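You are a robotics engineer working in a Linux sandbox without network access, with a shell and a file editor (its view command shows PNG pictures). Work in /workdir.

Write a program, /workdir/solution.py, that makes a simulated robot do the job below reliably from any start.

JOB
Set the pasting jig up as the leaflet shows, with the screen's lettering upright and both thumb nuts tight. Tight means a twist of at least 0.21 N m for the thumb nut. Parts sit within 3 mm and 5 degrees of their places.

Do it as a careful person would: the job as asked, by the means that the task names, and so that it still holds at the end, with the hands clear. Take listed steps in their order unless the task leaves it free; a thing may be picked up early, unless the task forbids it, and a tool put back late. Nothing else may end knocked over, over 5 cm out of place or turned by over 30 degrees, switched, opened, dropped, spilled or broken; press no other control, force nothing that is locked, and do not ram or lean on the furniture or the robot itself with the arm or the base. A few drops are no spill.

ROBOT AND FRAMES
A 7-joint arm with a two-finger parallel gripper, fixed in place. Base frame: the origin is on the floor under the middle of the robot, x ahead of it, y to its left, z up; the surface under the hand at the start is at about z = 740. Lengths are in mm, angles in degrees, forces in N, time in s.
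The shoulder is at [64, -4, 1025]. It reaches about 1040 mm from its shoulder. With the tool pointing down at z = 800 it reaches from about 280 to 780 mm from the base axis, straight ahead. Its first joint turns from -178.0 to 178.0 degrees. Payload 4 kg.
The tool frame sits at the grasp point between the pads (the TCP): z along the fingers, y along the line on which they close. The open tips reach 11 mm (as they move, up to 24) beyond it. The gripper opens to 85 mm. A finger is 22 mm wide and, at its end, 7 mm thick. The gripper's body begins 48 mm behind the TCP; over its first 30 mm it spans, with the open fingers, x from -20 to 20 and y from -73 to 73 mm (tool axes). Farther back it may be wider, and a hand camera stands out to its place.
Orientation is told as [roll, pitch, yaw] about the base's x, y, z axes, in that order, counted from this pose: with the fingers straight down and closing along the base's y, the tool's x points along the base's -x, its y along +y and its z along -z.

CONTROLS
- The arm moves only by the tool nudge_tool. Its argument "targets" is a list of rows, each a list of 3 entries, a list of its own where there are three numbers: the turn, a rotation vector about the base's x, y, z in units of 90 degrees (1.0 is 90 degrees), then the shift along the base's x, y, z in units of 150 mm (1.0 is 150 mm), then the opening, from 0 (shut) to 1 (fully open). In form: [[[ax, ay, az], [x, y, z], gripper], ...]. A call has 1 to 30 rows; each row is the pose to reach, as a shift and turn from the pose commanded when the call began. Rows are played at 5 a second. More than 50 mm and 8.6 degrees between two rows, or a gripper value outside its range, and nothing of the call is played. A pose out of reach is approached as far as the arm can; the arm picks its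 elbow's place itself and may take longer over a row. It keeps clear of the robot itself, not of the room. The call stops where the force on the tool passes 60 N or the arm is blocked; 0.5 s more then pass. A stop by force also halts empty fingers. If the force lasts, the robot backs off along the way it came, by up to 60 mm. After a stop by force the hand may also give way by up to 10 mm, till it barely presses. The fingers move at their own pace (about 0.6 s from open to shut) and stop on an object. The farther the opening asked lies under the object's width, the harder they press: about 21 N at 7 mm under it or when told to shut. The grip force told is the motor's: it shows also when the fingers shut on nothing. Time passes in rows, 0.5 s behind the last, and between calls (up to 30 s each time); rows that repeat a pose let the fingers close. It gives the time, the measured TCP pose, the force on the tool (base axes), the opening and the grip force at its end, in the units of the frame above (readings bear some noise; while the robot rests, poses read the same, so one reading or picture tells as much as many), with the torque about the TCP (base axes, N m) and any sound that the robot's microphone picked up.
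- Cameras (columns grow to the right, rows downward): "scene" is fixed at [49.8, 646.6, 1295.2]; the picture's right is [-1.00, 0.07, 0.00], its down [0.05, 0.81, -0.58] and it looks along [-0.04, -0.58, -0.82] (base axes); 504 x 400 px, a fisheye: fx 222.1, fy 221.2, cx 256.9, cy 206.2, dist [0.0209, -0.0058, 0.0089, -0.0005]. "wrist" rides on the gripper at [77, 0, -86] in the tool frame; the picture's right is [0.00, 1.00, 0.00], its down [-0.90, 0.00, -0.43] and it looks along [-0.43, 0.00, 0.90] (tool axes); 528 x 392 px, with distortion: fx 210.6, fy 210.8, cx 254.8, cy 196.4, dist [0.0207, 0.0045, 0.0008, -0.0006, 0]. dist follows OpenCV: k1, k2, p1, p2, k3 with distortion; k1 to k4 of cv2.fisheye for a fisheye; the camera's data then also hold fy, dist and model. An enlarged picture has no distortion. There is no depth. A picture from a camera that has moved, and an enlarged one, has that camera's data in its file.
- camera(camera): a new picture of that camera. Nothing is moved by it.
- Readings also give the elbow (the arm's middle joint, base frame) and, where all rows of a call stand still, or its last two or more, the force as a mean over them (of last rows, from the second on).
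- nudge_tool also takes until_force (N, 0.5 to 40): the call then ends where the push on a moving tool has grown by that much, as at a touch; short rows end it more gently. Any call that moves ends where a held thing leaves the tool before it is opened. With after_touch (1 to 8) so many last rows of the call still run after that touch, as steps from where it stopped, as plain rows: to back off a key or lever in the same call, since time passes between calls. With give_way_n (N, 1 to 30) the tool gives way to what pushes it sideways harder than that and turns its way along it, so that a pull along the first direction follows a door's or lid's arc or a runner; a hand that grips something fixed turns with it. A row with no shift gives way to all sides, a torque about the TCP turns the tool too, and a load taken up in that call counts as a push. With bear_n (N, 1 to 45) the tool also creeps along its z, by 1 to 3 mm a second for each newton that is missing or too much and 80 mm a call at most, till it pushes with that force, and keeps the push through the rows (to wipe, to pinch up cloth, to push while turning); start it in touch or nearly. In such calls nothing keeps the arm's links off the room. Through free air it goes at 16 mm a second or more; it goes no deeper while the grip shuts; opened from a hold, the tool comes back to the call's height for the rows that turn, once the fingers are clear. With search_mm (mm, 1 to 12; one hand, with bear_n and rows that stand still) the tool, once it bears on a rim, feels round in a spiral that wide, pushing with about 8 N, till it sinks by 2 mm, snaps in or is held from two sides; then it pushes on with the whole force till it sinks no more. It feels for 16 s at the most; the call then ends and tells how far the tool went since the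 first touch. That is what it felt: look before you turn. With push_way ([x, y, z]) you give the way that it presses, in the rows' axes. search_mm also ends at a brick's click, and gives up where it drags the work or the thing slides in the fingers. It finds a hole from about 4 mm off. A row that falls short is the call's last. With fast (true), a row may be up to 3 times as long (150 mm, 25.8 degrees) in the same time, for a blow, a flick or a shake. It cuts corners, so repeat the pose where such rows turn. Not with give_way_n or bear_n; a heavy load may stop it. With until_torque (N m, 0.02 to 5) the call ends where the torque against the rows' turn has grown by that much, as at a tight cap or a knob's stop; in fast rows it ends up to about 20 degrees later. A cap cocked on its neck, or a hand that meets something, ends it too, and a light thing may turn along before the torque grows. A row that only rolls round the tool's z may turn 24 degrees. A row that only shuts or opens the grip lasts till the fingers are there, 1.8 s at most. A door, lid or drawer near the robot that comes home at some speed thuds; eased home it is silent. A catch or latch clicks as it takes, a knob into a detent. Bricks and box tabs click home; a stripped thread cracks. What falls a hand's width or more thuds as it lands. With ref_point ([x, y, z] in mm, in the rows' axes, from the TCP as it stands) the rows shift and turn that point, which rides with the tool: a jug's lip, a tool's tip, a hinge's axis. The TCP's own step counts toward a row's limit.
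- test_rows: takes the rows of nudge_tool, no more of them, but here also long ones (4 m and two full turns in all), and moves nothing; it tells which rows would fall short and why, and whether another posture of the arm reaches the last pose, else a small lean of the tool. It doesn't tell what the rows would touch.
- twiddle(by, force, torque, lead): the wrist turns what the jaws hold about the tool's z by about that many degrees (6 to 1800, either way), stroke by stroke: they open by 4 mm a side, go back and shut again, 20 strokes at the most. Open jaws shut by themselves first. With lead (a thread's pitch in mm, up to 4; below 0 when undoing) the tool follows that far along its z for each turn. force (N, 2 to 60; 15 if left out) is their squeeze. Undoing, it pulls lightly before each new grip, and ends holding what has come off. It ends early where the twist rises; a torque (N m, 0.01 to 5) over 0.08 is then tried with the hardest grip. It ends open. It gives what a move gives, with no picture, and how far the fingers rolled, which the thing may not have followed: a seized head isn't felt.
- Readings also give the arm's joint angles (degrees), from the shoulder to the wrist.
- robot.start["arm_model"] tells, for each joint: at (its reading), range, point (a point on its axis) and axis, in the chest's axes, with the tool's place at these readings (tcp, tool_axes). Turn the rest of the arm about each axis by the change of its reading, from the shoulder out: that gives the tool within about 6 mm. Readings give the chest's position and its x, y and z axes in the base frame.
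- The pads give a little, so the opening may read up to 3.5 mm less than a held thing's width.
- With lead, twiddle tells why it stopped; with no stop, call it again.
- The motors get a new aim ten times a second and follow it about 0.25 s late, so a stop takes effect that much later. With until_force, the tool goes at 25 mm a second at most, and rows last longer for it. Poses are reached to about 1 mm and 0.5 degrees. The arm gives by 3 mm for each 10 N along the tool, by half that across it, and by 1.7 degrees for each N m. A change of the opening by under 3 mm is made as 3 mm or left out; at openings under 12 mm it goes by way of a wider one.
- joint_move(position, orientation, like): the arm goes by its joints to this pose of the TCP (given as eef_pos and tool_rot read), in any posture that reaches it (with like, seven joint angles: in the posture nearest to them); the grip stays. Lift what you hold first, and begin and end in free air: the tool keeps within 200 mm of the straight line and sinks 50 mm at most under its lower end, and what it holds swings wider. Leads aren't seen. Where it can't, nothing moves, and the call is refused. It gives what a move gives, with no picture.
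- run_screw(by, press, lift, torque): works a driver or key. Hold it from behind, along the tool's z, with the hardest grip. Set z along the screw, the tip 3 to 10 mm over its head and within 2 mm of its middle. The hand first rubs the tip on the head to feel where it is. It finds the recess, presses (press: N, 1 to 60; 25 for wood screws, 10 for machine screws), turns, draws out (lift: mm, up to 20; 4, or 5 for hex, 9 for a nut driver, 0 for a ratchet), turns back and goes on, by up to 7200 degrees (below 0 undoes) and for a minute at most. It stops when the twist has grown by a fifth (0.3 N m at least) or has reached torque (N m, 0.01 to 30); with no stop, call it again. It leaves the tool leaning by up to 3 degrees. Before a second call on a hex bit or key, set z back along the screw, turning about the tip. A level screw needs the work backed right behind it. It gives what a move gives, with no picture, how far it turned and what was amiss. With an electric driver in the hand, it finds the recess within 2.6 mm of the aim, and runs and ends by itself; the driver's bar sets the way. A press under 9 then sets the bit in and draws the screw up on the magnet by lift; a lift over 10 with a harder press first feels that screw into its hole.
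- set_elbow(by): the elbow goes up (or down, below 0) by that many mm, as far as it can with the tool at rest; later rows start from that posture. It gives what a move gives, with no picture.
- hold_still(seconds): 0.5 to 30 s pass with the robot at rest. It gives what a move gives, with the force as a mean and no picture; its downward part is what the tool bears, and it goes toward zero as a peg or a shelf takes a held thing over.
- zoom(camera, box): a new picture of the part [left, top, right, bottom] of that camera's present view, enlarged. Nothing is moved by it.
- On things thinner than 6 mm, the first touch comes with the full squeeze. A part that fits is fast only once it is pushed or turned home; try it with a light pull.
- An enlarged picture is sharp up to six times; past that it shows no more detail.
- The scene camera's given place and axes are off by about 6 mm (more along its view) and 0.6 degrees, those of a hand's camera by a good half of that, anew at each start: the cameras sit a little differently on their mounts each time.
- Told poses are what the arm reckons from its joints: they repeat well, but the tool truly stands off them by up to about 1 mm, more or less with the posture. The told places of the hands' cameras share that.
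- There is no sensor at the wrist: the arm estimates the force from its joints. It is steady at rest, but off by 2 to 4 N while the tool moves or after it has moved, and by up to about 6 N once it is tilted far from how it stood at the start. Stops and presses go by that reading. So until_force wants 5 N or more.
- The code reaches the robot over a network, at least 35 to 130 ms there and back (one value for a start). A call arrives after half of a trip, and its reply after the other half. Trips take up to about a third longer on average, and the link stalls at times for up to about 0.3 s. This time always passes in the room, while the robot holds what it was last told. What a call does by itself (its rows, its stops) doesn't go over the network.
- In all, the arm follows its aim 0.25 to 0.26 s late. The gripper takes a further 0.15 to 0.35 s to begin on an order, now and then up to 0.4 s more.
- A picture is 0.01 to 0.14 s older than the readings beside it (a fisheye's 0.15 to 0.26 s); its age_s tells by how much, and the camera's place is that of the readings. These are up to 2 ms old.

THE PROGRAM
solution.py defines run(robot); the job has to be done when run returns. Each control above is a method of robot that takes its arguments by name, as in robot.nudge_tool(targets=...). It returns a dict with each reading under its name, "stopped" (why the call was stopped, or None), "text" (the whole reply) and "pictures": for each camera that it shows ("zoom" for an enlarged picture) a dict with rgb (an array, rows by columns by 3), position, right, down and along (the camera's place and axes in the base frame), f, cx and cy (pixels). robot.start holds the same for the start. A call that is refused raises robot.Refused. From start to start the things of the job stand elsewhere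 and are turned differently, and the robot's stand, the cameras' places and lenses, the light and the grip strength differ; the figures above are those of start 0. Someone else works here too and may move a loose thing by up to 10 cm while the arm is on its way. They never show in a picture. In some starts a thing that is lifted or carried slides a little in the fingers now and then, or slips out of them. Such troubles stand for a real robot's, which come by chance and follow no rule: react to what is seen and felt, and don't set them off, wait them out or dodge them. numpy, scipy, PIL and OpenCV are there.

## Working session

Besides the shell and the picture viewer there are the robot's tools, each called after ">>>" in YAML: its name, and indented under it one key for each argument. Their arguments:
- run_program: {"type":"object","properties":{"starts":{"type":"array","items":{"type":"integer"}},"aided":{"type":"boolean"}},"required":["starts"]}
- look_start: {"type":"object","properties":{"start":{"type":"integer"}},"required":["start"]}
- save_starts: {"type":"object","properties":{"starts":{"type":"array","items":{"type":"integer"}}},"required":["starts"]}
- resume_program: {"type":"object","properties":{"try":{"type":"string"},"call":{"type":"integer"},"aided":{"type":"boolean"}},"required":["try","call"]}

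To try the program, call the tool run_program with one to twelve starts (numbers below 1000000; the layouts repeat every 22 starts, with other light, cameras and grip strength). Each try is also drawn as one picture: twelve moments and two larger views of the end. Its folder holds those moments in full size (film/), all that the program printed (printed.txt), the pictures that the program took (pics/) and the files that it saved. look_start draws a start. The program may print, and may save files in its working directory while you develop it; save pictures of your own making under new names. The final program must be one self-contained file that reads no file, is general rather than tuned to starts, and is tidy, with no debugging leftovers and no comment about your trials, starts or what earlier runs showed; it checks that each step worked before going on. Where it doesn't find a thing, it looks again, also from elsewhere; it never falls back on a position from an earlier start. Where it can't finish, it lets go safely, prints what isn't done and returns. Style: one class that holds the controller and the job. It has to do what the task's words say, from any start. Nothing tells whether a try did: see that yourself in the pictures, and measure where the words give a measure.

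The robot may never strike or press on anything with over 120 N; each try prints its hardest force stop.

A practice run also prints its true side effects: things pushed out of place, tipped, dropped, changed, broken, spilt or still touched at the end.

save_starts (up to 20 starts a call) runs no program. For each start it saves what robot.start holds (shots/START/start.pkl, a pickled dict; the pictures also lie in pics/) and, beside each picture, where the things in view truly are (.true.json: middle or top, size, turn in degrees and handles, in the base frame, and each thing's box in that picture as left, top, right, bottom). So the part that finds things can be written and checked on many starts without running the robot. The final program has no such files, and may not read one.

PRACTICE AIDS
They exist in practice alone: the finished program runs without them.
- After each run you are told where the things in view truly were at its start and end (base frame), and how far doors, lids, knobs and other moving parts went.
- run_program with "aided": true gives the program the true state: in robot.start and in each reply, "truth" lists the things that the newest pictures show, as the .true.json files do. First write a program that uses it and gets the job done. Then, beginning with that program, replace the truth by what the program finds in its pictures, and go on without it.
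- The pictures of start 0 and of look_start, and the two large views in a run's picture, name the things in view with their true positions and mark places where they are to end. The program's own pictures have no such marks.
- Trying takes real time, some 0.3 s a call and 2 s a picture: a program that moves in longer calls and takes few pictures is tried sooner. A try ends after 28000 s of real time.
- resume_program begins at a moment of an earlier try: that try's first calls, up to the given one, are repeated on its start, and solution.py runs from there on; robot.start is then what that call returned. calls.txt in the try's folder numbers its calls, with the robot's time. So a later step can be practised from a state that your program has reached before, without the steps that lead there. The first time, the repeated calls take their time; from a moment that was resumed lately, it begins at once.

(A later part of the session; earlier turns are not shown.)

```bash
cd /workdir && ls -la . src dev && cat build.sh && cat src/a_geom.py src/b_shapes.py
```

```text
.:
total 104
drwxr-xr-x  9 agent agent  4096 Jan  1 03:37 .
drwxr-xr-x 22 root  root   4096 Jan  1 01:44 ..
-rwxr-xr-x  1 agent agent   203 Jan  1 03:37 build.sh
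drwxr-xr-x  2 agent agent  4096 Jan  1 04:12 dev
drwxr-xr-x  2 agent agent  4096 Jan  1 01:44 pics
drwxr-xr-x 47 agent agent  4096 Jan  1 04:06 runs
drwxr-xr-x 28 agent agent  4096 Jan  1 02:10 shots
-rw-r--r--  1 agent agent 64324 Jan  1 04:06 solution.py
drwxr-xr-x  2 agent agent  4096 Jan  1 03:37 src
drwxr-xr-x  3 agent agent  4096 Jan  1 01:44 start0
drwxr-xr-x  2 agent agent  4096 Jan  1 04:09 view

dev:
total 152
drwxr-xr-x 2 agent agent 4096 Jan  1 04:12 .
drwxr-xr-x 9 agent agent 4096 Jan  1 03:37 ..
-rw-r--r-- 1 agent agent 5282 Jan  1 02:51 cal.pkl
-rw-r--r-- 1 agent agent 2364 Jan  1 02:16 cal21.pkl
-rw-r--r-- 1 agent agent 3116 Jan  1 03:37 data.py
-rw-r--r-- 1 agent agent  978 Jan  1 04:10 held.py
-rw-r--r-- 1 agent agent 4168 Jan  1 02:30 lib0.py
-rw-r--r-- 1 agent agent 1224 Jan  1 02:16 m1.py
-rw-r--r-- 1 agent agent 2236 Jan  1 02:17 m2.py
-rw-r--r-- 1 agent agent 3156 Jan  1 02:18 m3.py
-rw-r--r-- 1 agent agent 4224 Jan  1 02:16 meas.py
-rw-r--r-- 1 agent agent  677 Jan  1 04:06 photo.py
-rw-r--r-- 1 agent agent 1714 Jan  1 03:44 replay.py
-rw-r--r-- 1 agent agent  999 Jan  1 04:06 slides.py
-rw-r--r-- 1 agent agent  128 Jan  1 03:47 sub.py
-rw-r--r-- 1 agent agent 2476 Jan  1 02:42 survey_tmp.py
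-rw-r--r-- 1 agent agent  457 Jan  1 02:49 t1.py
-rw-r--r-- 1 agent agent  349 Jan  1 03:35 t10.py
-rw-r--r-- 1 agent agent  272 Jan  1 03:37 t11.py
-rw-r--r-- 1 agent agent  987 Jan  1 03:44 t12.py
-rw-r--r-- 1 agent agent 1118 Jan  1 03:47 t13.py
-rw-r--r-- 1 agent agent 2035 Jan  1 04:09 t14.py
-rw-r--r-- 1 agent agent  753 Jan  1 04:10 t15.py
-rw-r--r-- 1 agent agent  848 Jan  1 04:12 t16.py
-rw-r--r-- 1 agent agent 1110 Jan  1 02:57 t2.py
-rw-r--r-- 1 agent agent  837 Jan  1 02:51 t3.py
-rw-r--r-- 1 agent agent  841 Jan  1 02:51 t4.py
-rw-r--r-- 1 agent agent 2162 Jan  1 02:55 t5.py
-rw-r--r-- 1 agent agent  231 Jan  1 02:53 t6.py
-rw-r--r-- 1 agent agent 1203 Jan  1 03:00 t7.py
-rw-r--r-- 1 agent agent 1359 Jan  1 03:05 t8.py
-rw-r--r-- 1 agent agent  128 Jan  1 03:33 t9.py
-rw-r--r-- 1 agent agent  453 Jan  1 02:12 tile.py
-rw-r--r-- 1 agent agent 4632 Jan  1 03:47 trace.py

src:
total 76
drwxr-xr-x 2 agent agent  4096 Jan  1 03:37 .
drwxr-xr-x 9 agent agent  4096 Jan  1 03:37 ..
-rw-r--r-- 1 agent agent  4446 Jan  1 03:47 a_geom.py
-rw-r--r-- 1 agent agent  7615 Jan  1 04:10 b_shapes.py
-rw-r--r-- 1 agent agent 16327 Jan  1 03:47 c_vision.py
-rw-r--r-- 1 agent agent 10200 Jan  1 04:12 d_plan.py
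-rw-r--r-- 1 agent agent 22106 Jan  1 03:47 e_robot.py
#!/bin/sh
cd /workdir
if [ "$1" = final ]; then cat src/*.py > solution.py; else cat src/*.py dev/trace.py > solution.py; fi
python3 -c "import runpy; runpy.run_path('solution.py')" && wc -l solution.py
"""Sets the pasting jig up as its leaflet shows.

Order of work: chalkboard, stop pegs, screen, toe clamps, thumb nuts, squeegee.
Every part is found by fitting a solid model of it to pictures of the wrist camera.
Lengths are in mm, angles in degrees, poses are 4 x 4 matrices in the base frame.
"""
import functools
import itertools
from types import SimpleNamespace as Record

import cv2
import numpy as np
from scipy.spatial import ConvexHull
from scipy.spatial.transform import Rotation

BENCH = 740.0
UP = np.array([0.0, 0.0, 1.0])


# ---------------------------------------------------------------------------- geometry

def unit(v):
    v = np.asarray(v, float)
    return v / np.maximum(np.linalg.norm(v, axis=-1, keepdims=True), 1e-9)


def wrap(angle):
    return (angle + 180.0) % 360.0 - 180.0


def heading(v):
    return np.degrees(np.arctan2(v[1], v[0]))


def pose(position=(0, 0, 0), turn=(0, 0, 0)):
    """A pose from a position and a rotation vector."""
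    out = np.eye(4)
    out[:3, :3] = cv2.Rodrigues(np.radians(np.asarray(turn, float)))[0]
    out[:3, 3] = position
    return out


def flat(x=0.0, y=0.0, z=0.0, yaw=0.0):
    return pose((x, y, z), (0, 0, yaw))


def frame(x, y, z, position):
    out = np.eye(4)
    out[:3] = np.column_stack([x, y, z, position])
    return out


def inverse(a):
    out = np.eye(4)
    out[:3, :3] = a[:3, :3].T
    out[:3, 3] = -a[:3, :3].T @ a[:3, 3]
    return out


def apply(a, points):
    return np.asarray(points, float) @ a[:3, :3].T + a[:3, 3]


def shifted(a, by):
    return pose(by) @ a


def squared(a):
    """The pose with its axes made square again, which rounding undoes."""
    return pose(a[:3, 3], turn_between(np.eye(4), a))


def levelled(a):
    """The pose set flat on the bench."""
    return flat(a[0, 3], a[1, 3], BENCH, heading(a[:3, 0]))


def turn_between(a, b):
    """The rotation vector that turns pose a into pose b."""
    return Rotation.from_matrix(b[:3, :3] @ a[:3, :3].T).as_rotvec(degrees=True)


def angle_between(u, v):
    return float(np.degrees(np.arccos(np.clip(unit(u) @ unit(v), -1, 1))))


# ---------------------------------------------------------------------------- the arm's build

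SHOULDER = np.array([60.0, 0.0, 1025.0])
UPPER_ARM, FOREARM, HAND_LENGTH = 420.8, 314.4, 309.5
FINGERS_DOWN = np.diag([-1.0, 1.0, -1.0, 1.0])
FULL_OPENING = 85.0
REACH = 720.0
CAMERA = np.array([77.0, 0.0, -86.0])
SIGHT = unit([-0.09, 0.0, 1.0])


def wrist_of(tool):
    return tool[:3, 3] - HAND_LENGTH * tool[:3, 2]


def lean_of(direction):
    """The rotation vector that swings fingers pointing down to this direction."""
    return unit(np.cross(-UP, direction)) * angle_between(-UP, direction)


def tool_pose(position, lean, yaw):
    return pose(position, lean) @ flat(yaw=yaw) @ FINGERS_DOWN


def posture(tool):
    """Lean, yaw and roll of a tool pose; roll 0 is the middle of the last joint's range."""
    lean = lean_of(tool[:3, 2])
    outward = heading(wrist_of(tool) - SHOULDER) + 180.0
    roll = wrap(heading(-(pose(turn=-lean) @ tool)[:3, 0]) - outward)
    return lean, outward + roll, roll


def fingertip(opening):
    """How far the tips reach beyond the TCP at this opening."""
    return np.sqrt(57.15 ** 2 - (opening / 2 - 5.3) ** 2) - 33.0


def elbow_of(wrist):
    """Where the raised elbow stands for this place of the wrist."""
    span = np.linalg.norm(wrist - SHOULDER)
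    way = unit(wrist - SHOULDER)
    along = (span ** 2 + UPPER_ARM ** 2 - FOREARM ** 2) / (2 * span)
    rise = np.sqrt(max(UPPER_ARM ** 2 - along ** 2, 0.0))
    return SHOULDER + along * way + rise * unit(UP - way[2] * way)


def reachable(tool, reach=REACH, roll=150.0):
    wrist = wrist_of(tool)
    return (300.0 < np.linalg.norm(wrist - SHOULDER) < reach
            and np.linalg.norm((wrist - SHOULDER)[:2]) > 170.0
            and angle_between(wrist - elbow_of(wrist), tool[:3, 2]) < 108.0
            and abs(posture(tool)[2]) < roll)


def viewpoints(point, distance, roll=0.0):
    """Tool poses from which the wrist camera sees the point above the fingers, steepest first."""
    outward = unit((point - SHOULDER) * [1, 1, 0])
    for lean in (0, 8, -8, 16, -16, 24, 32, 40, 48, 56, 64):
        tool = tool_pose((0, 0, 0), np.cross(-UP, outward) * lean, heading(outward) + 180 + roll)
        tool[:3, 3] = point - tool[:3, :3] @ (CAMERA + SIGHT * distance)
        if reachable(tool, REACH - 20.0):
            yield tool


# ---------------------------------------------------------------------------- solid models

def box(x, y, z):
    return np.array(list(itertools.product(x, y, z)), float)


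def rounded(x, y, z, radius):
    ways = unit([way for way in itertools.product((-1, 0, 1), repeat=3) if any(way)])
    core = box(*((low + radius, high - radius) for low, high in (x, y, z)))
    return np.vstack([corner + radius * ways[(ways * (corner - core.mean(axis=0)) >= 0).all(axis=1)] for corner in core])


def ring(radius, z, x=0.0, y=0.0, sides=32):
    turn = np.linspace(0, 2 * np.pi, sides, endpoint=False)
    return np.column_stack([x + radius * np.cos(turn), y + radius * np.sin(turn), np.full(sides, z)])


def outline(x, y, z):
    return np.array([[-x, y[0], z], [x, y[0], z], [x, y[1], z], [-x, y[1], z]], float)


def both_sides(corners, colour):
    return [(corners, colour), (corners * [-1, 1, 1], colour)]


def tray(outer, wall, height, floor, colour, floor_colour):
    (x, y), top = np.divide(outer, 2), (0, height)
    return [*both_sides(box((x - wall, x), (-y, y), top), colour),
            (box((-x, x), (y - wall, y), top), colour), (box((-x, x), (-y, wall - y), top), colour),
            (box((wall - x, x - wall), (wall - y, y - wall), (0, floor)), floor_colour)]


def bulk(solids):
    """Convex solids, each given by its corners, as planes for tests of distance and sight."""
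    planes = [np.unique(ConvexHull(corners).equations.round(5), axis=0) for corners in solids]
    corners = np.vstack(solids)
    centre = (corners.min(axis=0) + corners.max(axis=0)) / 2
    return Record(planes=np.vstack(planes), firsts=np.cumsum([0] + [len(p) for p in planes[:-1]]),
                  corners=corners, centre=centre, radius=np.linalg.norm(corners - centre, axis=1).max())


def distance_to(shape, points):
    """Distance of points from a shape, negative inside and a little short round its corners."""
    over = points @ shape.planes[:, :3].T + shape.planes[:, 3]
    return np.maximum.reduceat(over, shape.firsts, axis=1).min(axis=1)


def spaced(a, b, step):
    count = max(1, round(np.linalg.norm(b - a) / step))
    return a + (b - a) * (np.arange(count)[:, None] + 0.5) / count


def model(solids, openings=(), step=3.0):
    """A shape with samples of its edges (place, way, two normals) and of its coloured skin.

    Solids are pairs of corners and colour; openings are the outlines of holes.
    """
    shape = bulk([corners for corners, _ in solids])
    edges, skin = [], {}
    scatter = np.random.default_rng(0)
    for corners, colour in solids:
        hull = ConvexHull(corners)
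        for i, facet in enumerate(hull.simplices):
            normal, (a, b, c) = hull.equations[i, :3], corners[facet]
            area = np.linalg.norm(np.cross(b - a, c - a)) / 2
            points = scatter.dirichlet([1, 1, 1], int(area / step ** 2 + scatter.random())) @ [a, b, c]
            skin.setdefault(colour, []).extend(points[distance_to(shape, points + 0.2 * normal) > 0])
            for j in hull.neighbors[i]:
                other = hull.equations[j, :3]
                if j > i and normal @ other < 0.999 and colour != "paste":
                    a, b = corners[np.intersect1d(facet, hull.simplices[j])]
                    edges.extend([*p, *unit(b - a), *normal, *other] for p in spaced(a, b, step))
    edges = np.array(edges)
    point, way, first, second = np.split(edges, 4, axis=1)
    across = unit(second - first), unit(second + first)
    filled = sum(distance_to(shape, point + 0.1 * side * axis) < 0 for axis in across for side in (-1, 1))
    holes = [[*p, *unit(b - a), *UP, *-UP] for loop in openings
             for a, b in zip(loop, np.roll(loop, 1, axis=0)) for p in spaced(a, b, step)]
    shape.edges = np.vstack([edges[filled % 2 == 1], *holes])
    shape.skin = {colour: scatter.permutation(points) for colour, points in skin.items()}
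    return shape


@functools.lru_cache(maxsize=None)
def fingers(opening):
    """The fingers and palm in tool axes, as far as they hide things from the wrist camera."""
    tip, half = fingertip(opening), opening / 2
    pad = np.vstack([box((-11.5, 11.5), (half, half + 7.5), [tip]), box((-12, 12), (half, half + 15), [tip - 40])])
    link = np.vstack([box((-15, 15), (half + 6, half + 24), [tip - 36]),
                      box((-21, 21), (0.6 * half, half + 36), (-58, -80))])
    return bulk([pad, link, pad * [1, -1, 1], link * [1, -1, 1], box((-30, 30), (-45, 45), (-70, -140))])


def resting(kind, down):
    """The pose of a thing that lies over the origin with this direction of its own pointing down."""
    lean = lean_of(unit(down)) if down[2] < 1 else (180, 0, 0)
    place = pose(turn=np.negative(lean)) @ pose(-SHAPES[kind].centre)
    return shifted(place, -UP * apply(place, SHAPES[kind].corners)[:, 2].min())


STUD, HOLE, SLOT_Y, NEST_Y, PLATE = (101.65, 12.0), (45.1, -54.3), -73.15, 12.0, 20.0
SQUEEGEE = [(box((-35, 35), (-2.5, 2.5), (0, 44.6)), "orange"),
            (rounded((-35, 35), (-4.5, 4.5), (42.8, 56), 1.8), "orange")]
HOLDER, HOLDER_FLOOR = (box((-45, 45), (-22, 22), (0, 19)), "pale"), 5.0

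SHAPES = {
    "jig": model(
        [(box((-130, 130), (-85, 85), (0, PLATE)), "brown"),
         *both_sides(np.vstack([box((80.7, 88.9), (-28, 52), (PLATE, 25.5)),
                                box((83.2, 88.9), (-28, 52), [28])]), "pale"),
         *both_sides(np.vstack([box((35, 75.2), (70.2, 78.4), (PLATE, 25.5)),
                                box((35, 75.2), (72.7, 78.4), [28])]), "pale"),
         *both_sides(np.vstack([ring(2.8, PLATE, *STUD, 12), ring(3.0, 73, *STUD, 12),
                                ring(2.0, 74, *STUD, 12)]), "steel")],
        [ring(8.3, PLATE, *HOLE, 24), ring(8.3, PLATE, -HOLE[0], HOLE[1], 24),
         outline(35.8, (SLOT_Y - 3.3, SLOT_Y + 3.3), PLATE)], step=5.0),
    "chalkboard": model(tray((160, 115), 10, 20, 4, "white", "black"), step=5.0),
    "screen": model([*tray((138.6, 93.6), 7, 28, 2, "grey", "teal"),
                     (box((-52, 52), (27, 33), (1, 2.5)), "paste")], step=5.0),
    "peg": model([(np.vstack([ring(6.6, 0), ring(8, 1.5), ring(8, 48.5), ring(6.6, 50)]), "tan")],
                 [ring(6.6, 0), ring(6.6, 50)], step=2.0),
    "clamp": model([(box((-11.9, 12), (-11, 11), (0, 42)), "red"), (box((-11.9, 41), (-11, 11), (32.4, 42)), "red")],
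                   [ring(3.9, 42, sides=16), ring(3.9, 0, sides=16)], step=2.0),
    "nut": model([(np.vstack([ring(14.58, 4.9, sides=10), ring(14.58, 16, sides=10)]), "soot"),
                  (np.vstack([ring(8, 0), ring(8, 6)]), "soot")],
                 [ring(3.3, 16, sides=16), ring(3.3, 0, sides=16)], step=1.5),
    "squeegee": model(SQUEEGEE, step=2.5),
    "holder": model([HOLDER], step=4.0),
    "squeegee in its holder": model([HOLDER, *((c + UP * HOLDER_FLOOR, colour) for c, colour in SQUEEGEE)]),
    "leaflet": model([(np.vstack([box((-210, 210), (-95, 98), [0]), box((-210, 210), [52], [265])]), "white")],
                     step=14.0),
}

# For each kind: the colour that gives it away and the height at which that shows, the turn after
# which it looks the same when upright, and the other sides on which it can come to lie.
LOOKS = {
    "jig": ("brown", 20, 360, []),
    "chalkboard": ("black", 4, 180, []),
    "screen": ("teal", 2, 360, []),
    "peg": ("tan", 20, 1, [(1, 0, 0)]),
    "clamp": ("red", 25, 360, [(0, 1, 0), (0, -1, 0), (-1, 0, 0), (32, 0, -28.7), (0, 0, 1)]),
    "nut": ("soot", 10, 36, [(0, 1, 0), (0, 0, 1)]),
    "squeegee": ("orange", 10, 180, [(0, 44, -2)]),
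    "squeegee in its holder": ("orange", 40, 180, []),
}
```

```bash
cd /workdir && cat src/c_vision.py
```

```text
# ---------------------------------------------------------------------------- pictures

# Redness, yellowness and brightness against the bench top: middle and spread.
COLOURS = {
    "brown": ((0.05, -0.02, -0.52), (0.10, 0.12, 0.28)),
    "pale": ((-0.06, 0.02, -0.05), (0.10, 0.10, 0.35)),
    "white": ((-0.15, -0.20, 0.00), (0.11, 0.11, 0.65)),
    "grey": ((-0.27, -0.22, -0.20), (0.22, 0.13, 0.60)),
    "black": ((-0.17, -0.21, -1.10), (0.15, 0.15, 0.45)),
    "soot": ((-0.10, -0.13, -0.90), (0.16, 0.16, 0.55)),
    "teal": ((-0.68, -0.19, -0.32), (0.25, 0.15, 0.45)),
    "paste": ((0.42, -0.14, -0.70), (0.35, 0.18, 0.50)),
    "red": ((0.75, -0.08, -0.80), (0.36, 0.20, 0.65)),
    "tan": ((0.08, 0.21, -0.40), (0.14, 0.13, 0.55)),
    "orange": ((0.27, 0.62, -0.42), (0.17, 0.33, 0.50)),
}


def tones(rgb):
    """Colours as redness, yellowness and brightness, all logarithmic."""
    red, green, blue = np.moveaxis(np.log(rgb + np.float32(0.04)), -1, 0)
    return np.stack([red - green, green - blue, (red + green + blue) / 3], axis=-1)


def wood_colour(rgb):
    """The colour of the light wood that makes up many of these pixels of the bench."""
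    pixels = rgb.reshape(-1, 3).astype(np.float32)
    tone = tones(pixels / 150)
    wood = (np.abs(tone[:, :2] - 0.32) < 0.23).all(axis=1)
    if wood.sum() < 100:
        return np.median(pixels, axis=0) + 1
    return np.median(pixels[wood & (tone[:, 2] >= np.median(tone[wood, 2]))], axis=0)


def make_view(picture, mount, wood, hand):
    """A picture made ready for fitting; mount corrects the camera's told pose."""
    rgb = cv2.GaussianBlur((picture["rgb"] / wood).astype(np.float32), (0, 0), 0.8)
    contrast = rgb @ np.float32([[0.33, 1.2, 0.0], [0.33, -1.2, 1.5], [0.33, 0.0, -1.5]])
    grain = np.percentile(np.linalg.norm(np.diff(contrast, axis=0), axis=2), 35)
    eye = squared(frame(picture["right"], picture["down"], picture["along"], picture["position"])) @ mount
    return Record(rgb=picture["rgb"], contrast=contrast, tones=tones(cv2.GaussianBlur(rgb, (0, 0), 0.8)) - tones(np.ones(3)),
                  eye=eye, hand=hand, f=picture["f"], centre=np.array([picture["cx"], picture["cy"]]),
                  size=np.array(rgb.shape[1::-1]), faint=float(np.hypot(0.012, 1.5 * grain)), likeness={}, gaps=None)


def likeness(view, colour):
    if colour not in view.likeness:
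        middle, spread = COLOURS[colour]
        misfit = (((view.tones - middle) / spread) ** 2).sum(axis=2)
        view.likeness[colour] = (1 / (1 + (misfit / 1.6) ** 3)).astype(np.float32)
    return view.likeness[colour]


def edge_gaps(view):
    """For eight directions, the distance of each pixel from the nearest edge that faces that way."""
    if view.gaps is None:
        dx, dy = (cv2.Sobel(view.contrast, cv2.CV_32F, *order) * 125 for order in ((1, 0), (0, 1)))
        edges = cv2.Canny(dx.astype(np.int16), dy.astype(np.int16), 1000 * view.faint, 1600 * view.faint, L2gradient=True)
        facing = np.angle(((dx + 1j * dy) ** 2).sum(axis=2))
        view.gaps = np.stack([
            cv2.distanceTransform(np.uint8((edges == 0) | (np.cos(facing - way) < 0.75)), cv2.DIST_L2, 3)
            for way in np.arange(8) * np.pi / 4])
    return view.gaps


def project(view, points, eye=None):
    eye = view.eye if eye is None else eye
    local = (points - eye[:3, 3]) @ eye[:3, :3]
    return local[..., :2] / np.maximum(local[..., 2:], 1.0) * view.f + view.centre


def pixel_size(view, point):
    return float((point - view.eye[:3, 3]) @ view.eye[:3, 2]) / view.f


def pick(image, pixels, *layer):
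    """The nearest pixels' values."""
    columns, rows = np.moveaxis(np.clip(pixels + 0.5, 0, np.array(image.shape[:-3:-1]) - 1).astype(int), -1, 0)
    return image[(*layer, rows, columns)]


def hidden(points, eye, shape, place, slack):
    """Which points the shape hides from the eye; slack shrinks the shape."""
    near = apply(inverse(place), points) @ shape.planes[:, :3].T + shape.planes[:, 3] + slack
    far = apply(inverse(place), eye) @ shape.planes[:, :3].T + shape.planes[:, 3] + slack
    fall = near - far
    crossing = near / np.where(np.abs(fall) < 1e-9, 1e-9, fall)
    enter = np.maximum.reduceat(np.where(fall > -1e-9, crossing, 0.0), shape.firsts, axis=1)
    leave = np.minimum.reduceat(np.where(fall > -1e-9, 1.0, crossing), shape.firsts, axis=1)
    return (np.maximum(enter, 0.0) < leave).any(axis=1)


def in_sight(view, points, others):
    """Which points lie in the picture, hidden neither by the hand nor by the other things."""
    pixels, eye = project(view, points), view.eye[:3, 3]
    seen = ((pixels > 3) & (pixels < view.size - 4)).all(axis=1)
    for shape, place, slack in [(*view.hand, 0.0), *((SHAPES[t.kind], t.pose, 0.3) for t in others)]:
        if seen.any():
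            seen[seen] = ~hidden(points[seen], eye, shape, place, slack)
    return seen


def shown_edges(view, shape, place, others):
    """The outlines and sharp creases in view, and their share of those that face the camera."""
    eye = view.eye[:3, 3]
    point, _, first, second = np.split(shape.edges, 4, axis=1)
    ray = apply(inverse(place), eye) - point
    rim = (ray * first).sum(axis=1) * (ray * second).sum(axis=1) < 0
    edges = shape.edges[rim | ((first * second).sum(axis=1) < 0.5)]
    edges = edges[~hidden(apply(place, edges[:, :3]), eye, shape, place, 0.03)]
    seen = in_sight(view, apply(place, edges[:, :3]), others)
    return edges[seen], seen.sum() / max(len(seen), 1)


def shown_skin(view, shape, place, others, most=40):
    """Points of the skin in view, by colour."""
    skin = {}
    for colour, points in shape.skin.items():
        points = points[:4 * most]
        points = points[~hidden(apply(place, points), view.eye[:3, 3], shape, place, 0.03)]
        points = points[in_sight(view, apply(place, points), others)]
        if len(points) > 3 and colour in COLOURS:
            skin[colour] = points[:most]
    return skin


def lay_edges(view, edges, place):
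    """Where edges fall in the picture, and the direction across them there."""
    pixels = project(view, apply(place, edges[:, :3]))
    along = unit(project(view, apply(place, edges[:, :3] + 0.1 * edges[:, 3:6])) - pixels)
    return pixels, along[:, ::-1] * [-1, 1]


def match_edges(view, edges, place, window):
    """For each edge point the nearest clear edge in the picture: pixel, direction across, weight."""
    pixels, across = lay_edges(view, edges, place)
    offsets = np.arange(-window - 1.0, window + 1.01, 0.5)
    line = pixels[:, None] + across[:, None] * offsets[:, None]
    profile = sum(cv2.remap(view.contrast, np.float32(line + aside * across[:, None, ::-1] * [1, -1]), None,
                            cv2.INTER_LINEAR, borderMode=cv2.BORDER_REPLICATE) for aside in (-1.5, 0, 1.5)) / 3
    slope = np.linalg.norm(profile[:, 2:] - profile[:, :-2], axis=2)
    before, peak, after, offsets = slope[:, :-2], slope[:, 1:-1], slope[:, 2:], offsets[2:-2]
    clarity = np.where((peak >= before) & (peak >= after) & (peak > 0.6 * view.faint), peak / (peak + 2 * view.faint), 0)
    best = np.arange(len(edges)), np.argmax(clarity * np.exp(-(offsets / window) ** 2), axis=1)
    nudge = 0.25 * (before - after)[best] / np.minimum((before - 2 * peak + after)[best], -1e-6)
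    return pixels + across * (offsets[best[1]] + np.clip(nudge, -0.5, 0.5))[:, None], across, clarity[best]


def refine(views, kind, place, spread, others=(), window=5.0, axes=np.eye(4), mount_spread=(0,) * 6):
    """Fits a shape's edges to pictures, starting from a nearby pose.

    spread holds how far the pose may be off, in shifts and turns along the axes; mount_spread the
    same for the camera on the hand. Returns the pose and the camera's correction.
    """
    shape = SHAPES[kind]
    pivot = frame(*axes[:3, :3].T, apply(place, shape.centre))
    spread = np.array([*spread, *mount_spread], float)
    steps = np.diag(spread)[spread > 0]

    def poses(x):
        change = x @ steps
        return pivot @ pose(change[:3], change[3:6]) @ inverse(pivot) @ place, pose(change[6:9], change[9:])

    def misses(x):
        where, mount = poses(x)
        return np.concatenate([((project(view, apply(where, edges[:, :3]), view.eye @ mount) - pixels) * across)
                               .sum(axis=1) for view, edges, pixels, across, _ in matches])

    x = np.zeros(len(steps))
    for reach in np.geomspace(max(window, 2.5), 2.0, 3 + int(window > 6) + int(window > 12)):
        where, mount = poses(x)
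        matches = []
        for view in views:
            moved = Record(**{**vars(view), "eye": view.eye @ mount})
            edges, _ = shown_edges(moved, shape, where, others)
            if len(edges):
                matches.append((view, edges, *match_edges(moved, edges, where, reach)))
        if not matches:
            break
        clarity = np.concatenate([match[-1] for match in matches])
        for _ in range(3):
            miss = misses(x)
            slopes = np.column_stack([(misses(x + 1e-3 * e) - miss) / 1e-3 for e in np.eye(len(x))])
            weight = clarity / (1 + (3 * miss / reach) ** 2) * 400 * len(matches) / len(miss) / reach
            x -= np.linalg.solve(slopes.T * weight @ slopes + np.eye(len(x)), slopes.T * weight @ miss + x)
    return tuple(map(squared, poses(x)))


def judge(view, kind, place, others=()):
    """How well a picture bears out a thing at a pose: by edges and by colour, and how much of it shows."""
    shape = SHAPES[kind]
    edges, share = shown_edges(view, shape, place, others)
    skin = shown_skin(view, shape, place, others)
    if len(edges) < 10 or not skin:
        return Record(kind=kind, pose=place, edges=0.0, colour=0.0, merit=0.0, share=0.0)
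    slack = max(1.3, 0.4 / pixel_size(view, apply(place, shape.centre)))
    pixels, _, clarity = match_edges(view, edges, place, slack + 1)
    near = np.linalg.norm(pixels - lay_edges(view, edges, place)[0], axis=1) < slack
    support = float(np.mean(near * np.minimum(clarity / 0.45, 1)))
    colour = float(np.mean([pick(likeness(view, c), project(view, apply(place, p))).mean() for c, p in skin.items()]))
    return Record(kind=kind, pose=place, edges=support, colour=colour, merit=np.sqrt(support * colour), share=share)


def sweep(view, kind, places, shifts, slack, others):
    """Tries each pose at each shift; returns the best shifted poses, with their scores, best first."""
    shape, gaps, results = SHAPES[kind], edge_gaps(view), []
    for place in places:
        edges, _ = shown_edges(view, shape, place, others)
        skin = shown_skin(view, shape, place, others, most=20)
        if len(edges) < 10 or not skin:
            continue
        edges = edges[::1 + len(edges) // 90]
        across = lay_edges(view, edges, place)[1]
        way = np.round(np.arctan2(across[:, 1], across[:, 0]) * 8 / np.pi).astype(int) % 8
        gap = pick(gaps, project(view, apply(place, edges[:, :3]) + shifts[:, None]), way)
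        colour = np.mean([pick(likeness(view, c), project(view, apply(place, p) + shifts[:, None])).mean(axis=1)
                          for c, p in skin.items()], axis=0)
        score = np.exp(-(gap / slack) ** 2).mean(axis=1) * (colour + 0.15)
        results.append((score.max(), shifted(place, shifts[score.argmax()])))
    return sorted(results, key=lambda result: -result[0])


def grid(span, step, axes=np.eye(3)[:2]):
    line = np.arange(-int(span / step), int(span / step) + 1) * step
    return np.stack(np.meshgrid(line, line), axis=-1).reshape(-1, 2) @ axes


def pick_round(view, centre, span):
    """The pixels that show the bench within the span of the centre."""
    points = centre + grid(span, 4.0)
    return view.rgb[tuple(project(view, points[in_sight(view, points, ())]).astype(int).T[::-1])]


def blobs(view, kind, centre, span, others):
    """Places round the centre where the kind's colour gathers in a patch of about its size."""
    colour, height, _, _ = LOOKS[kind]
    step = SHAPES[kind].radius / 8
    points = centre + UP * height + grid(span, step)
    side = round(np.sqrt(len(points)))
    like = pick(likeness(view, colour), project(view, points))
    shown = like > 0.1
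    shown[shown] = in_sight(view, points[shown], others)
    like = (like * shown).reshape(side, side)
    peak = cv2.GaussianBlur(like, (0, 0), 3) - cv2.GaussianBlur(like, (0, 0), 8)
    found = np.flatnonzero((peak == cv2.dilate(peak, np.ones((11, 11)))) & (peak > 0.06))
    return points[found[np.argsort(-peak.ravel()[found])], :2]


def best_fit(view, kind, places, span, others, spread=None, axes=np.eye(4), plane=(0, 1)):
    """The best fit to be had from these poses, shifted by up to the span in a plane of the axes."""
    step = min(SHAPES[kind].radius / 16, span / 4)
    slack = max(2.0, 1.3 * step / pixel_size(view, apply(places[0], SHAPES[kind].centre)))
    shifts = grid(span, step, axes[:3, plane].T)
    starts = [places[0]] + [place for _, place in sweep(view, kind, places, shifts, slack, others)[:4]]
    fits = [refine([view], kind, place, spread or (step, step, 1, 0, 0, 6), others, 1.5 * slack, axes)[0]
            for place in starts]
    return max((judge(view, kind, place, others) for place in fits),
               key=lambda thing: thing.edges * thing.merit * thing.share ** 0.3)


def detect(view, kind, centre, span, others, fallen=False):
    """What may be things of a kind that stand at the centre's height and within the span of it."""
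    _, _, period, sides = LOOKS[kind]
    rests = [(resting(kind, -UP), period)] + [(resting(kind, side), 360) for side in sides if fallen]
    return [best_fit(view, kind, [flat(x, y, centre[2], yaw) @ rest for rest, turn in rests for yaw in range(0, turn, 9)],
                     0.55 * SHAPES[kind].radius, others)
            for x, y in blobs(view, kind, centre, span, others)[:12]]


def middle(thing):
    return apply(thing.pose, SHAPES[thing.kind].centre)


def gap_to(things, points):
    """The distance of each point from the nearest of the things or the bench."""
    return np.min([points[:, 2] - BENCH,
                   *(distance_to(SHAPES[t.kind], apply(inverse(t.pose), points)) for t in things)], axis=0)


def fits_among(thing, others):
    """Whether a thing rests on something and takes up no room that another one fills."""
    shape = SHAPES[thing.kind]
    body = apply(thing.pose, np.vstack([shape.corners, *(points[:100] for points in shape.skin.values())]))
    footprint = body * [1, 1, 0] + UP * (body[:, 2].min() + 1)
    return (-4 < gap_to(others, body).min() < 7
            and all(np.mean(distance_to(SHAPES[t.kind], apply(inverse(t.pose), footprint)) < 0) < 0.1 for t in others))


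def convincing(thing):
    return thing.edges > 0.68 and thing.colour > 0.3 and thing.share > 0.3


def identify(views, kind, centre, span, others, fallen=False):
    """Things of a kind that all the pictures agree on, the most certain first."""
    guesses = [guess for view in views for guess in detect(view, kind, centre, span, others, fallen)
               if guess.edges > 0.55 and guess.colour > 0.2 and guess.share > 0.25]
    found = []
    for guess in sorted(guesses, key=lambda thing: -thing.merit * thing.edges * thing.share):
        if fits_among(guess, others) and all(np.linalg.norm(middle(guess) - middle(t)) > 5 for t in found):
            place = refine(views, kind, guess.pose, (4, 4, 1, 0, 0, 3), others, 4.0)[0]
            verdicts = [judge(view, kind, refine([view], kind, place, (1, 1, 1, 0, 0, 0), others, 3.0)[0], others)
                        for view in views]
            weights = [1e-12 + verdict.share ** 2 / pixel_size(view, middle(guess)) ** 2
                       for view, verdict in zip(views, verdicts)]
            edges, colour = np.average([(v.edges, v.colour) for v in verdicts], axis=0, weights=weights)
            found.append(Record(kind=kind, pose=place, edges=edges, colour=colour, merit=np.sqrt(edges * colour),
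                                share=max(verdict.share for verdict in verdicts)))
    distinct = []
    for thing in sorted(filter(convincing, found), key=lambda thing: -thing.merit * thing.edges ** 2):
        if all(np.linalg.norm(middle(thing) - middle(t)) > SHAPES[kind].radius * 0.7 for t in distinct):
            distinct.append(thing)
    return distinct
```

```bash
cd /workdir && cat src/d_plan.py
```

```text
# ---------------------------------------------------------------------------- planning

def round_grips(z, width, period):
    return [((0, 0, z), flat(yaw=yaw)[:3, 0], width, 0) for yaw in range(0, 180, period)]


def wall_grips(x, y, z, wall):
    return [((side * x, 0, z), (1, 0, 0), wall, 12) for side in (1, -1)] + \
           [((0, side * y, z), (0, 1, 0), wall, 0) for side in (1, -1)]


# A point that the pads must cover, the line on which they close, the width there, and a penalty.
GRIPS = {
    "chalkboard": wall_grips(75, 52.5, 15, 10),
    "screen": wall_grips(65.8, 43.3, 23.5, 7),
    "peg": round_grips(44, 16, 15) + [((0, 0, 34), (0, 1, 0), 16, 0)],
    "clamp": [((0, 0, 32), (0, 1, 0), 22, 0), ((14.35, 0, 37), (1, 0, 0), 52.7, 25),
              ((0, 0, 18), (1, 0, 0), 24, 20), ((0, 0, 21), (0, 0, 1), 42, 20)],
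    "nut": round_grips(10.5, 28, 36) + [((0, 0, 8), (0, 0, 1), 16, 20)],
    "squeegee": [((0, 0, 50), (0, 1, 0), 9, 0), ((0, 0, 50), (1, 0, 0), 70, 25)],
}
CARRY_HEIGHT = BENCH + 90.0
STAND_OFF = 45.0
NUT_RANGE = 705.0
JIG_GYRATION = 80.0


@functools.lru_cache(maxsize=None)
def hand_balls(opening):
    """Fingers, gripper, camera and wrist as points with radii, in tool axes."""
    tip, half = fingertip(opening), opening / 2
    side = [(x, half + out * (7 + back / 5), tip - back, 0)
            for x in np.linspace(-11, 11, 5) for out in (0, 0.5, 1) for back in (0, 5, 10, 16, 24, 32, 40)]
    side += [(x, half + out, z, 14) for x in (-6, 6) for out, z in ((14, tip - 52), (20, -66))] + [(0, 28, -72, 24)]
    core = [(0, 0, -70, 22), (0, 0, -105, 38), (0, 0, -140, 38), (82, 0, -97, 32)]
    core += [(0, 0, z, 47) for z in (-190, -230, -270, -310)]
    return np.vstack([side, np.multiply(side, [1, -1, 1, 1]), core])


def clearance(tool, opening, things):
    """The least room between hand or forearm and the bench or any of the things."""
    balls, wrist = hand_balls(round(opening)), wrist_of(tool)
    forearm = wrist + np.outer([0.3, 0.6], elbow_of(wrist) - wrist)
    room = gap_to(things, np.vstack([apply(tool, balls[:, :3]), forearm]))
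    return float((room - [*balls[:, 3], 55, 55]).min())


def backed(tool, by):
    return tool @ pose((0, 0, -by))


def lifted(tool, opening, load=None):
    """The pose straight above in which hand and load, given by its corners, pass over all parts."""
    balls = hand_balls(round(opening))
    lowest = (apply(tool, balls[:, :3])[:, 2] - balls[:, 3]).min()
    if load is not None:
        lowest = min(lowest, apply(tool, load)[:, 2].min())
    return shifted(tool, UP * max(0.0, CARRY_HEIGHT - lowest))


def between(a, b, step, turn=8.0):
    """Poses from a to b, rolling the way that keeps the last joint in its range."""
    (lean_a, yaw_a, roll_a), (lean_b, yaw_b, roll_b) = posture(a), posture(b)
    yaw_b = yaw_a + roll_b - roll_a + wrap(yaw_b - roll_b - yaw_a + roll_a)
    shift = b[:3, 3] - a[:3, 3]
    count = 1 + int(max(np.linalg.norm(shift) / step, (abs(yaw_b - yaw_a) + np.linalg.norm(lean_b - lean_a)) / turn))
    return [tool_pose(a[:3, 3] + shift * t, lean_a + (lean_b - lean_a) * t, yaw_a + (yaw_b - yaw_a) * t)
            for t in np.arange(1, count + 1) / count]


def route(start, goal, opening, things, load=None):
    """Poses that lead up, across and down, drawn in toward the robot where something is in the way."""
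    choices = []
    for inward, rise in ((0, 0), (70, 0), (150, 0), (70, 100), (150, 200), (250, 100)):
        ends = [lifted(end, opening, load) for end in (start, goal)]
        stops = [shifted(end, unit((SHOULDER - end[:3, 3]) * [1, 1, 0]) * inward + UP * rise) for end in ends]
        stops = [start, ends[0], *stops, ends[1], goal]
        legs = [between(a, b, 40.0) if np.abs(a - b).max() > 1e-3 else [] for a, b in zip(stops, stops[1:])]
        across = sum(legs[1:4], [])
        room = min([clearance(p, opening, things) for p in across] + [12.0])
        if load is not None:
            room = min([gap_to(things, apply(p, load)).min() + 4 for p in across] + [room])
        choices.append((room - 8 * (not all(reachable(p, REACH + 10, 178) for p in across)), sum(legs, [])))
        if choices[-1][0] >= 12:
            break
    return max(choices, key=lambda choice: choice[0])[1]


def strain(tool):
    """A penalty for tilt, roll and stretch; infinite out of reach."""
    tilt = angle_between(tool[:3, 2], -UP)
    if tilt > 76 or not reachable(tool, REACH + 7):
        return np.inf
    stretch = np.linalg.norm(wrist_of(tool) - SHOULDER)
    return 0.5 * tilt + max(0, abs(posture(tool)[2]) - 60) ** 2 / 250 + max(0, stretch - 680) ** 2 / 70


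def alike(kind, place):
    """The poses, turned about its own z, in which a thing is just the same."""
    return [place @ flat(yaw=yaw) for yaw in range(0, 360, max(15, LOOKS[kind][2]))]


def plan_grasp(thing, goals, others, straight=False):
    """The least strained way to take a thing and set it down in one of the goal poses, or None.

    With straight, the tool has to lie along the thing's axis.
    """
    shape, kind = SHAPES[thing.kind], thing.kind
    starts = [thing.pose]
    if kind == "peg":
        starts.append(thing.pose @ pose((0, 0, 2 * shape.centre[2]), (0, 180, 0)))
    options = []
    for start, (point, axis, width, penalty), flip in itertools.product(starts, GRIPS[kind], (1, -1)):
        closing = flip * np.array(axis, float)
        ahead = -UP if abs(closing[2]) < 0.5 else np.array([1.0, 0.0, 0.0])
        for swing in [0] if straight else range(0, 360, 5):
            grip = frame(np.cross(closing, ahead), closing, ahead, point) @ pose(turn=(0, swing, 0))
            tool = grip @ pose((0, 0, 6 - fingertip(width)))
            cost = penalty + strain(start @ tool)
            if np.isfinite(cost) and not (straight and abs(closing[2]) > 0.5):
                options += [(cost + strain(goal @ tool), start, goal, grip, width) for goal in goals]
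    best = None
    for cost, start, goal, grip, width in sorted(options, key=lambda option: option[0])[:600]:
        if not np.isfinite(cost) or (best and cost > best.cost):
            break
        for sink, aside, gap in itertools.product((12, 9, 6.5, 5, 3.5), [0] if straight else (0, 6, -6), (7, 4)):
            total = cost + 12 - sink + abs(aside) + 2 * (7 - gap)
            if best and total >= best.cost:
                continue
            tool, opening = grip @ pose((aside, 0, sink - fingertip(width))), min(width + 2 * gap, FULL_OPENING)
            load = apply(inverse(tool), shape.corners)
            room = min(grasp_room(kind, place, tool, width, opening, others) for place in (start, goal))
            total += 3 * max(0.0, 4 - room)
            if room > 1.2 and (not best or total < best.cost) and all(
                    reachable(p, REACH + 8, 160) for place in (start, goal)
                    for p in (place @ tool, lifted(place @ tool, width, load), backed(place @ tool, STAND_OFF))):
                best = Record(cost=total, thing=thing, turned=inverse(thing.pose) @ start, tool=tool, goal=goal,
                              width=width, opening=opening)
    return best


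def grasp_room(kind, place, tool, width, opening, others):
    """The least room that the hand has while it comes to a thing, shuts and lifts."""
    itself, at = Record(kind=kind, pose=place), place @ tool
    room = min(clearance(at, width, others), clearance(at @ pose((0, 0, fingertip(width) - fingertip(opening))),
                                                       opening, [*others, itself]))
    for back in (15, 30, STAND_OFF):
        if room > 1.2:
            room = min(room, clearance(backed(at, back), opening, [*others, itself]),
                       clearance(shifted(at, UP * 1.5 * back), width, others))
    return room


def room_for(kind, place, others):
    """The least distance between a thing in this pose and the others."""
    shape = SHAPES[kind]
    body = apply(place, np.vstack([shape.edges[:, :3], *(points[:150] for points in shape.skin.values())]))
    return min((distance_to(SHAPES[t.kind], apply(inverse(t.pose), body)).min() for t in others), default=np.inf)


def range_of(point):
    return np.linalg.norm((point - SHOULDER)[:2])


def plan_pull(jig, home, stud, others):
    """Poses through which the jig slides when one stud is pulled into reach of the upright hand.

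    Of the ways to pull, the one is taken that keeps the jig nearest its home and off other things.
    """
    choices = []
    for aside in range(-60, 61, 10):
        path = [jig]
        while range_of(apply(path[-1], stud)) > NUT_RANGE - 5:
            arm = path[-1][:3, :3] @ stud
            pull = 3 * flat(yaw=aside)[:3, :3] @ unit((SHOULDER - apply(path[-1], stud)) * [1, 1, 0])
            turn = np.cross(arm, pull)[2] / (arm[:2] @ arm[:2] + JIG_GYRATION ** 2)
            path.append(flat(*(path[-1][:3, 3] + pull - turn * np.cross(UP, arm)),
                             heading(path[-1][:3, 0]) + np.degrees(turn)))
        strayed = max(np.linalg.norm((path[-1] - home)[:2, 3]) / 50, abs(turn_between(home, path[-1])[2]) / 30)
        crowded = max(0.0, 8 - min(room_for("jig", place, others) for place in path[::-3]))
        choices.append((strayed + 10 * max(0.0, strayed - 0.85) + 0.05 * crowded, path))
    return min(choices, key=lambda choice: choice[0])[1]


def twisting_grip(nut, others):
    """The tool pose along a nut's axis that leaves the hand the most room for its strokes."""
    position = apply(nut, UP * (fingertip(28) + 3.0))
    outward = heading(position - SHOULDER) + 180

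    def room(roll):
        return min(20.0, *(clearance(backed(tool_pose(position, (0, 0, 0), outward + roll + stroke), 30), 44, others)
                           for stroke in range(-150, 151, 30)))

    return tool_pose(position, (0, 0, 0), outward + max((30, 0, 60, -30, 90, -60, 120), key=room))


def misplaced(kind, place, seat):
    """How far the farthest corner of a thing is from where it should be; for round things, their axis."""
    points = np.array([(0, 0, 0), 2 * SHAPES[kind].centre]) if kind in ("peg", "nut") else SHAPES[kind].corners
    return np.linalg.norm(apply(place, points) - apply(seat, points), axis=1).max()
```

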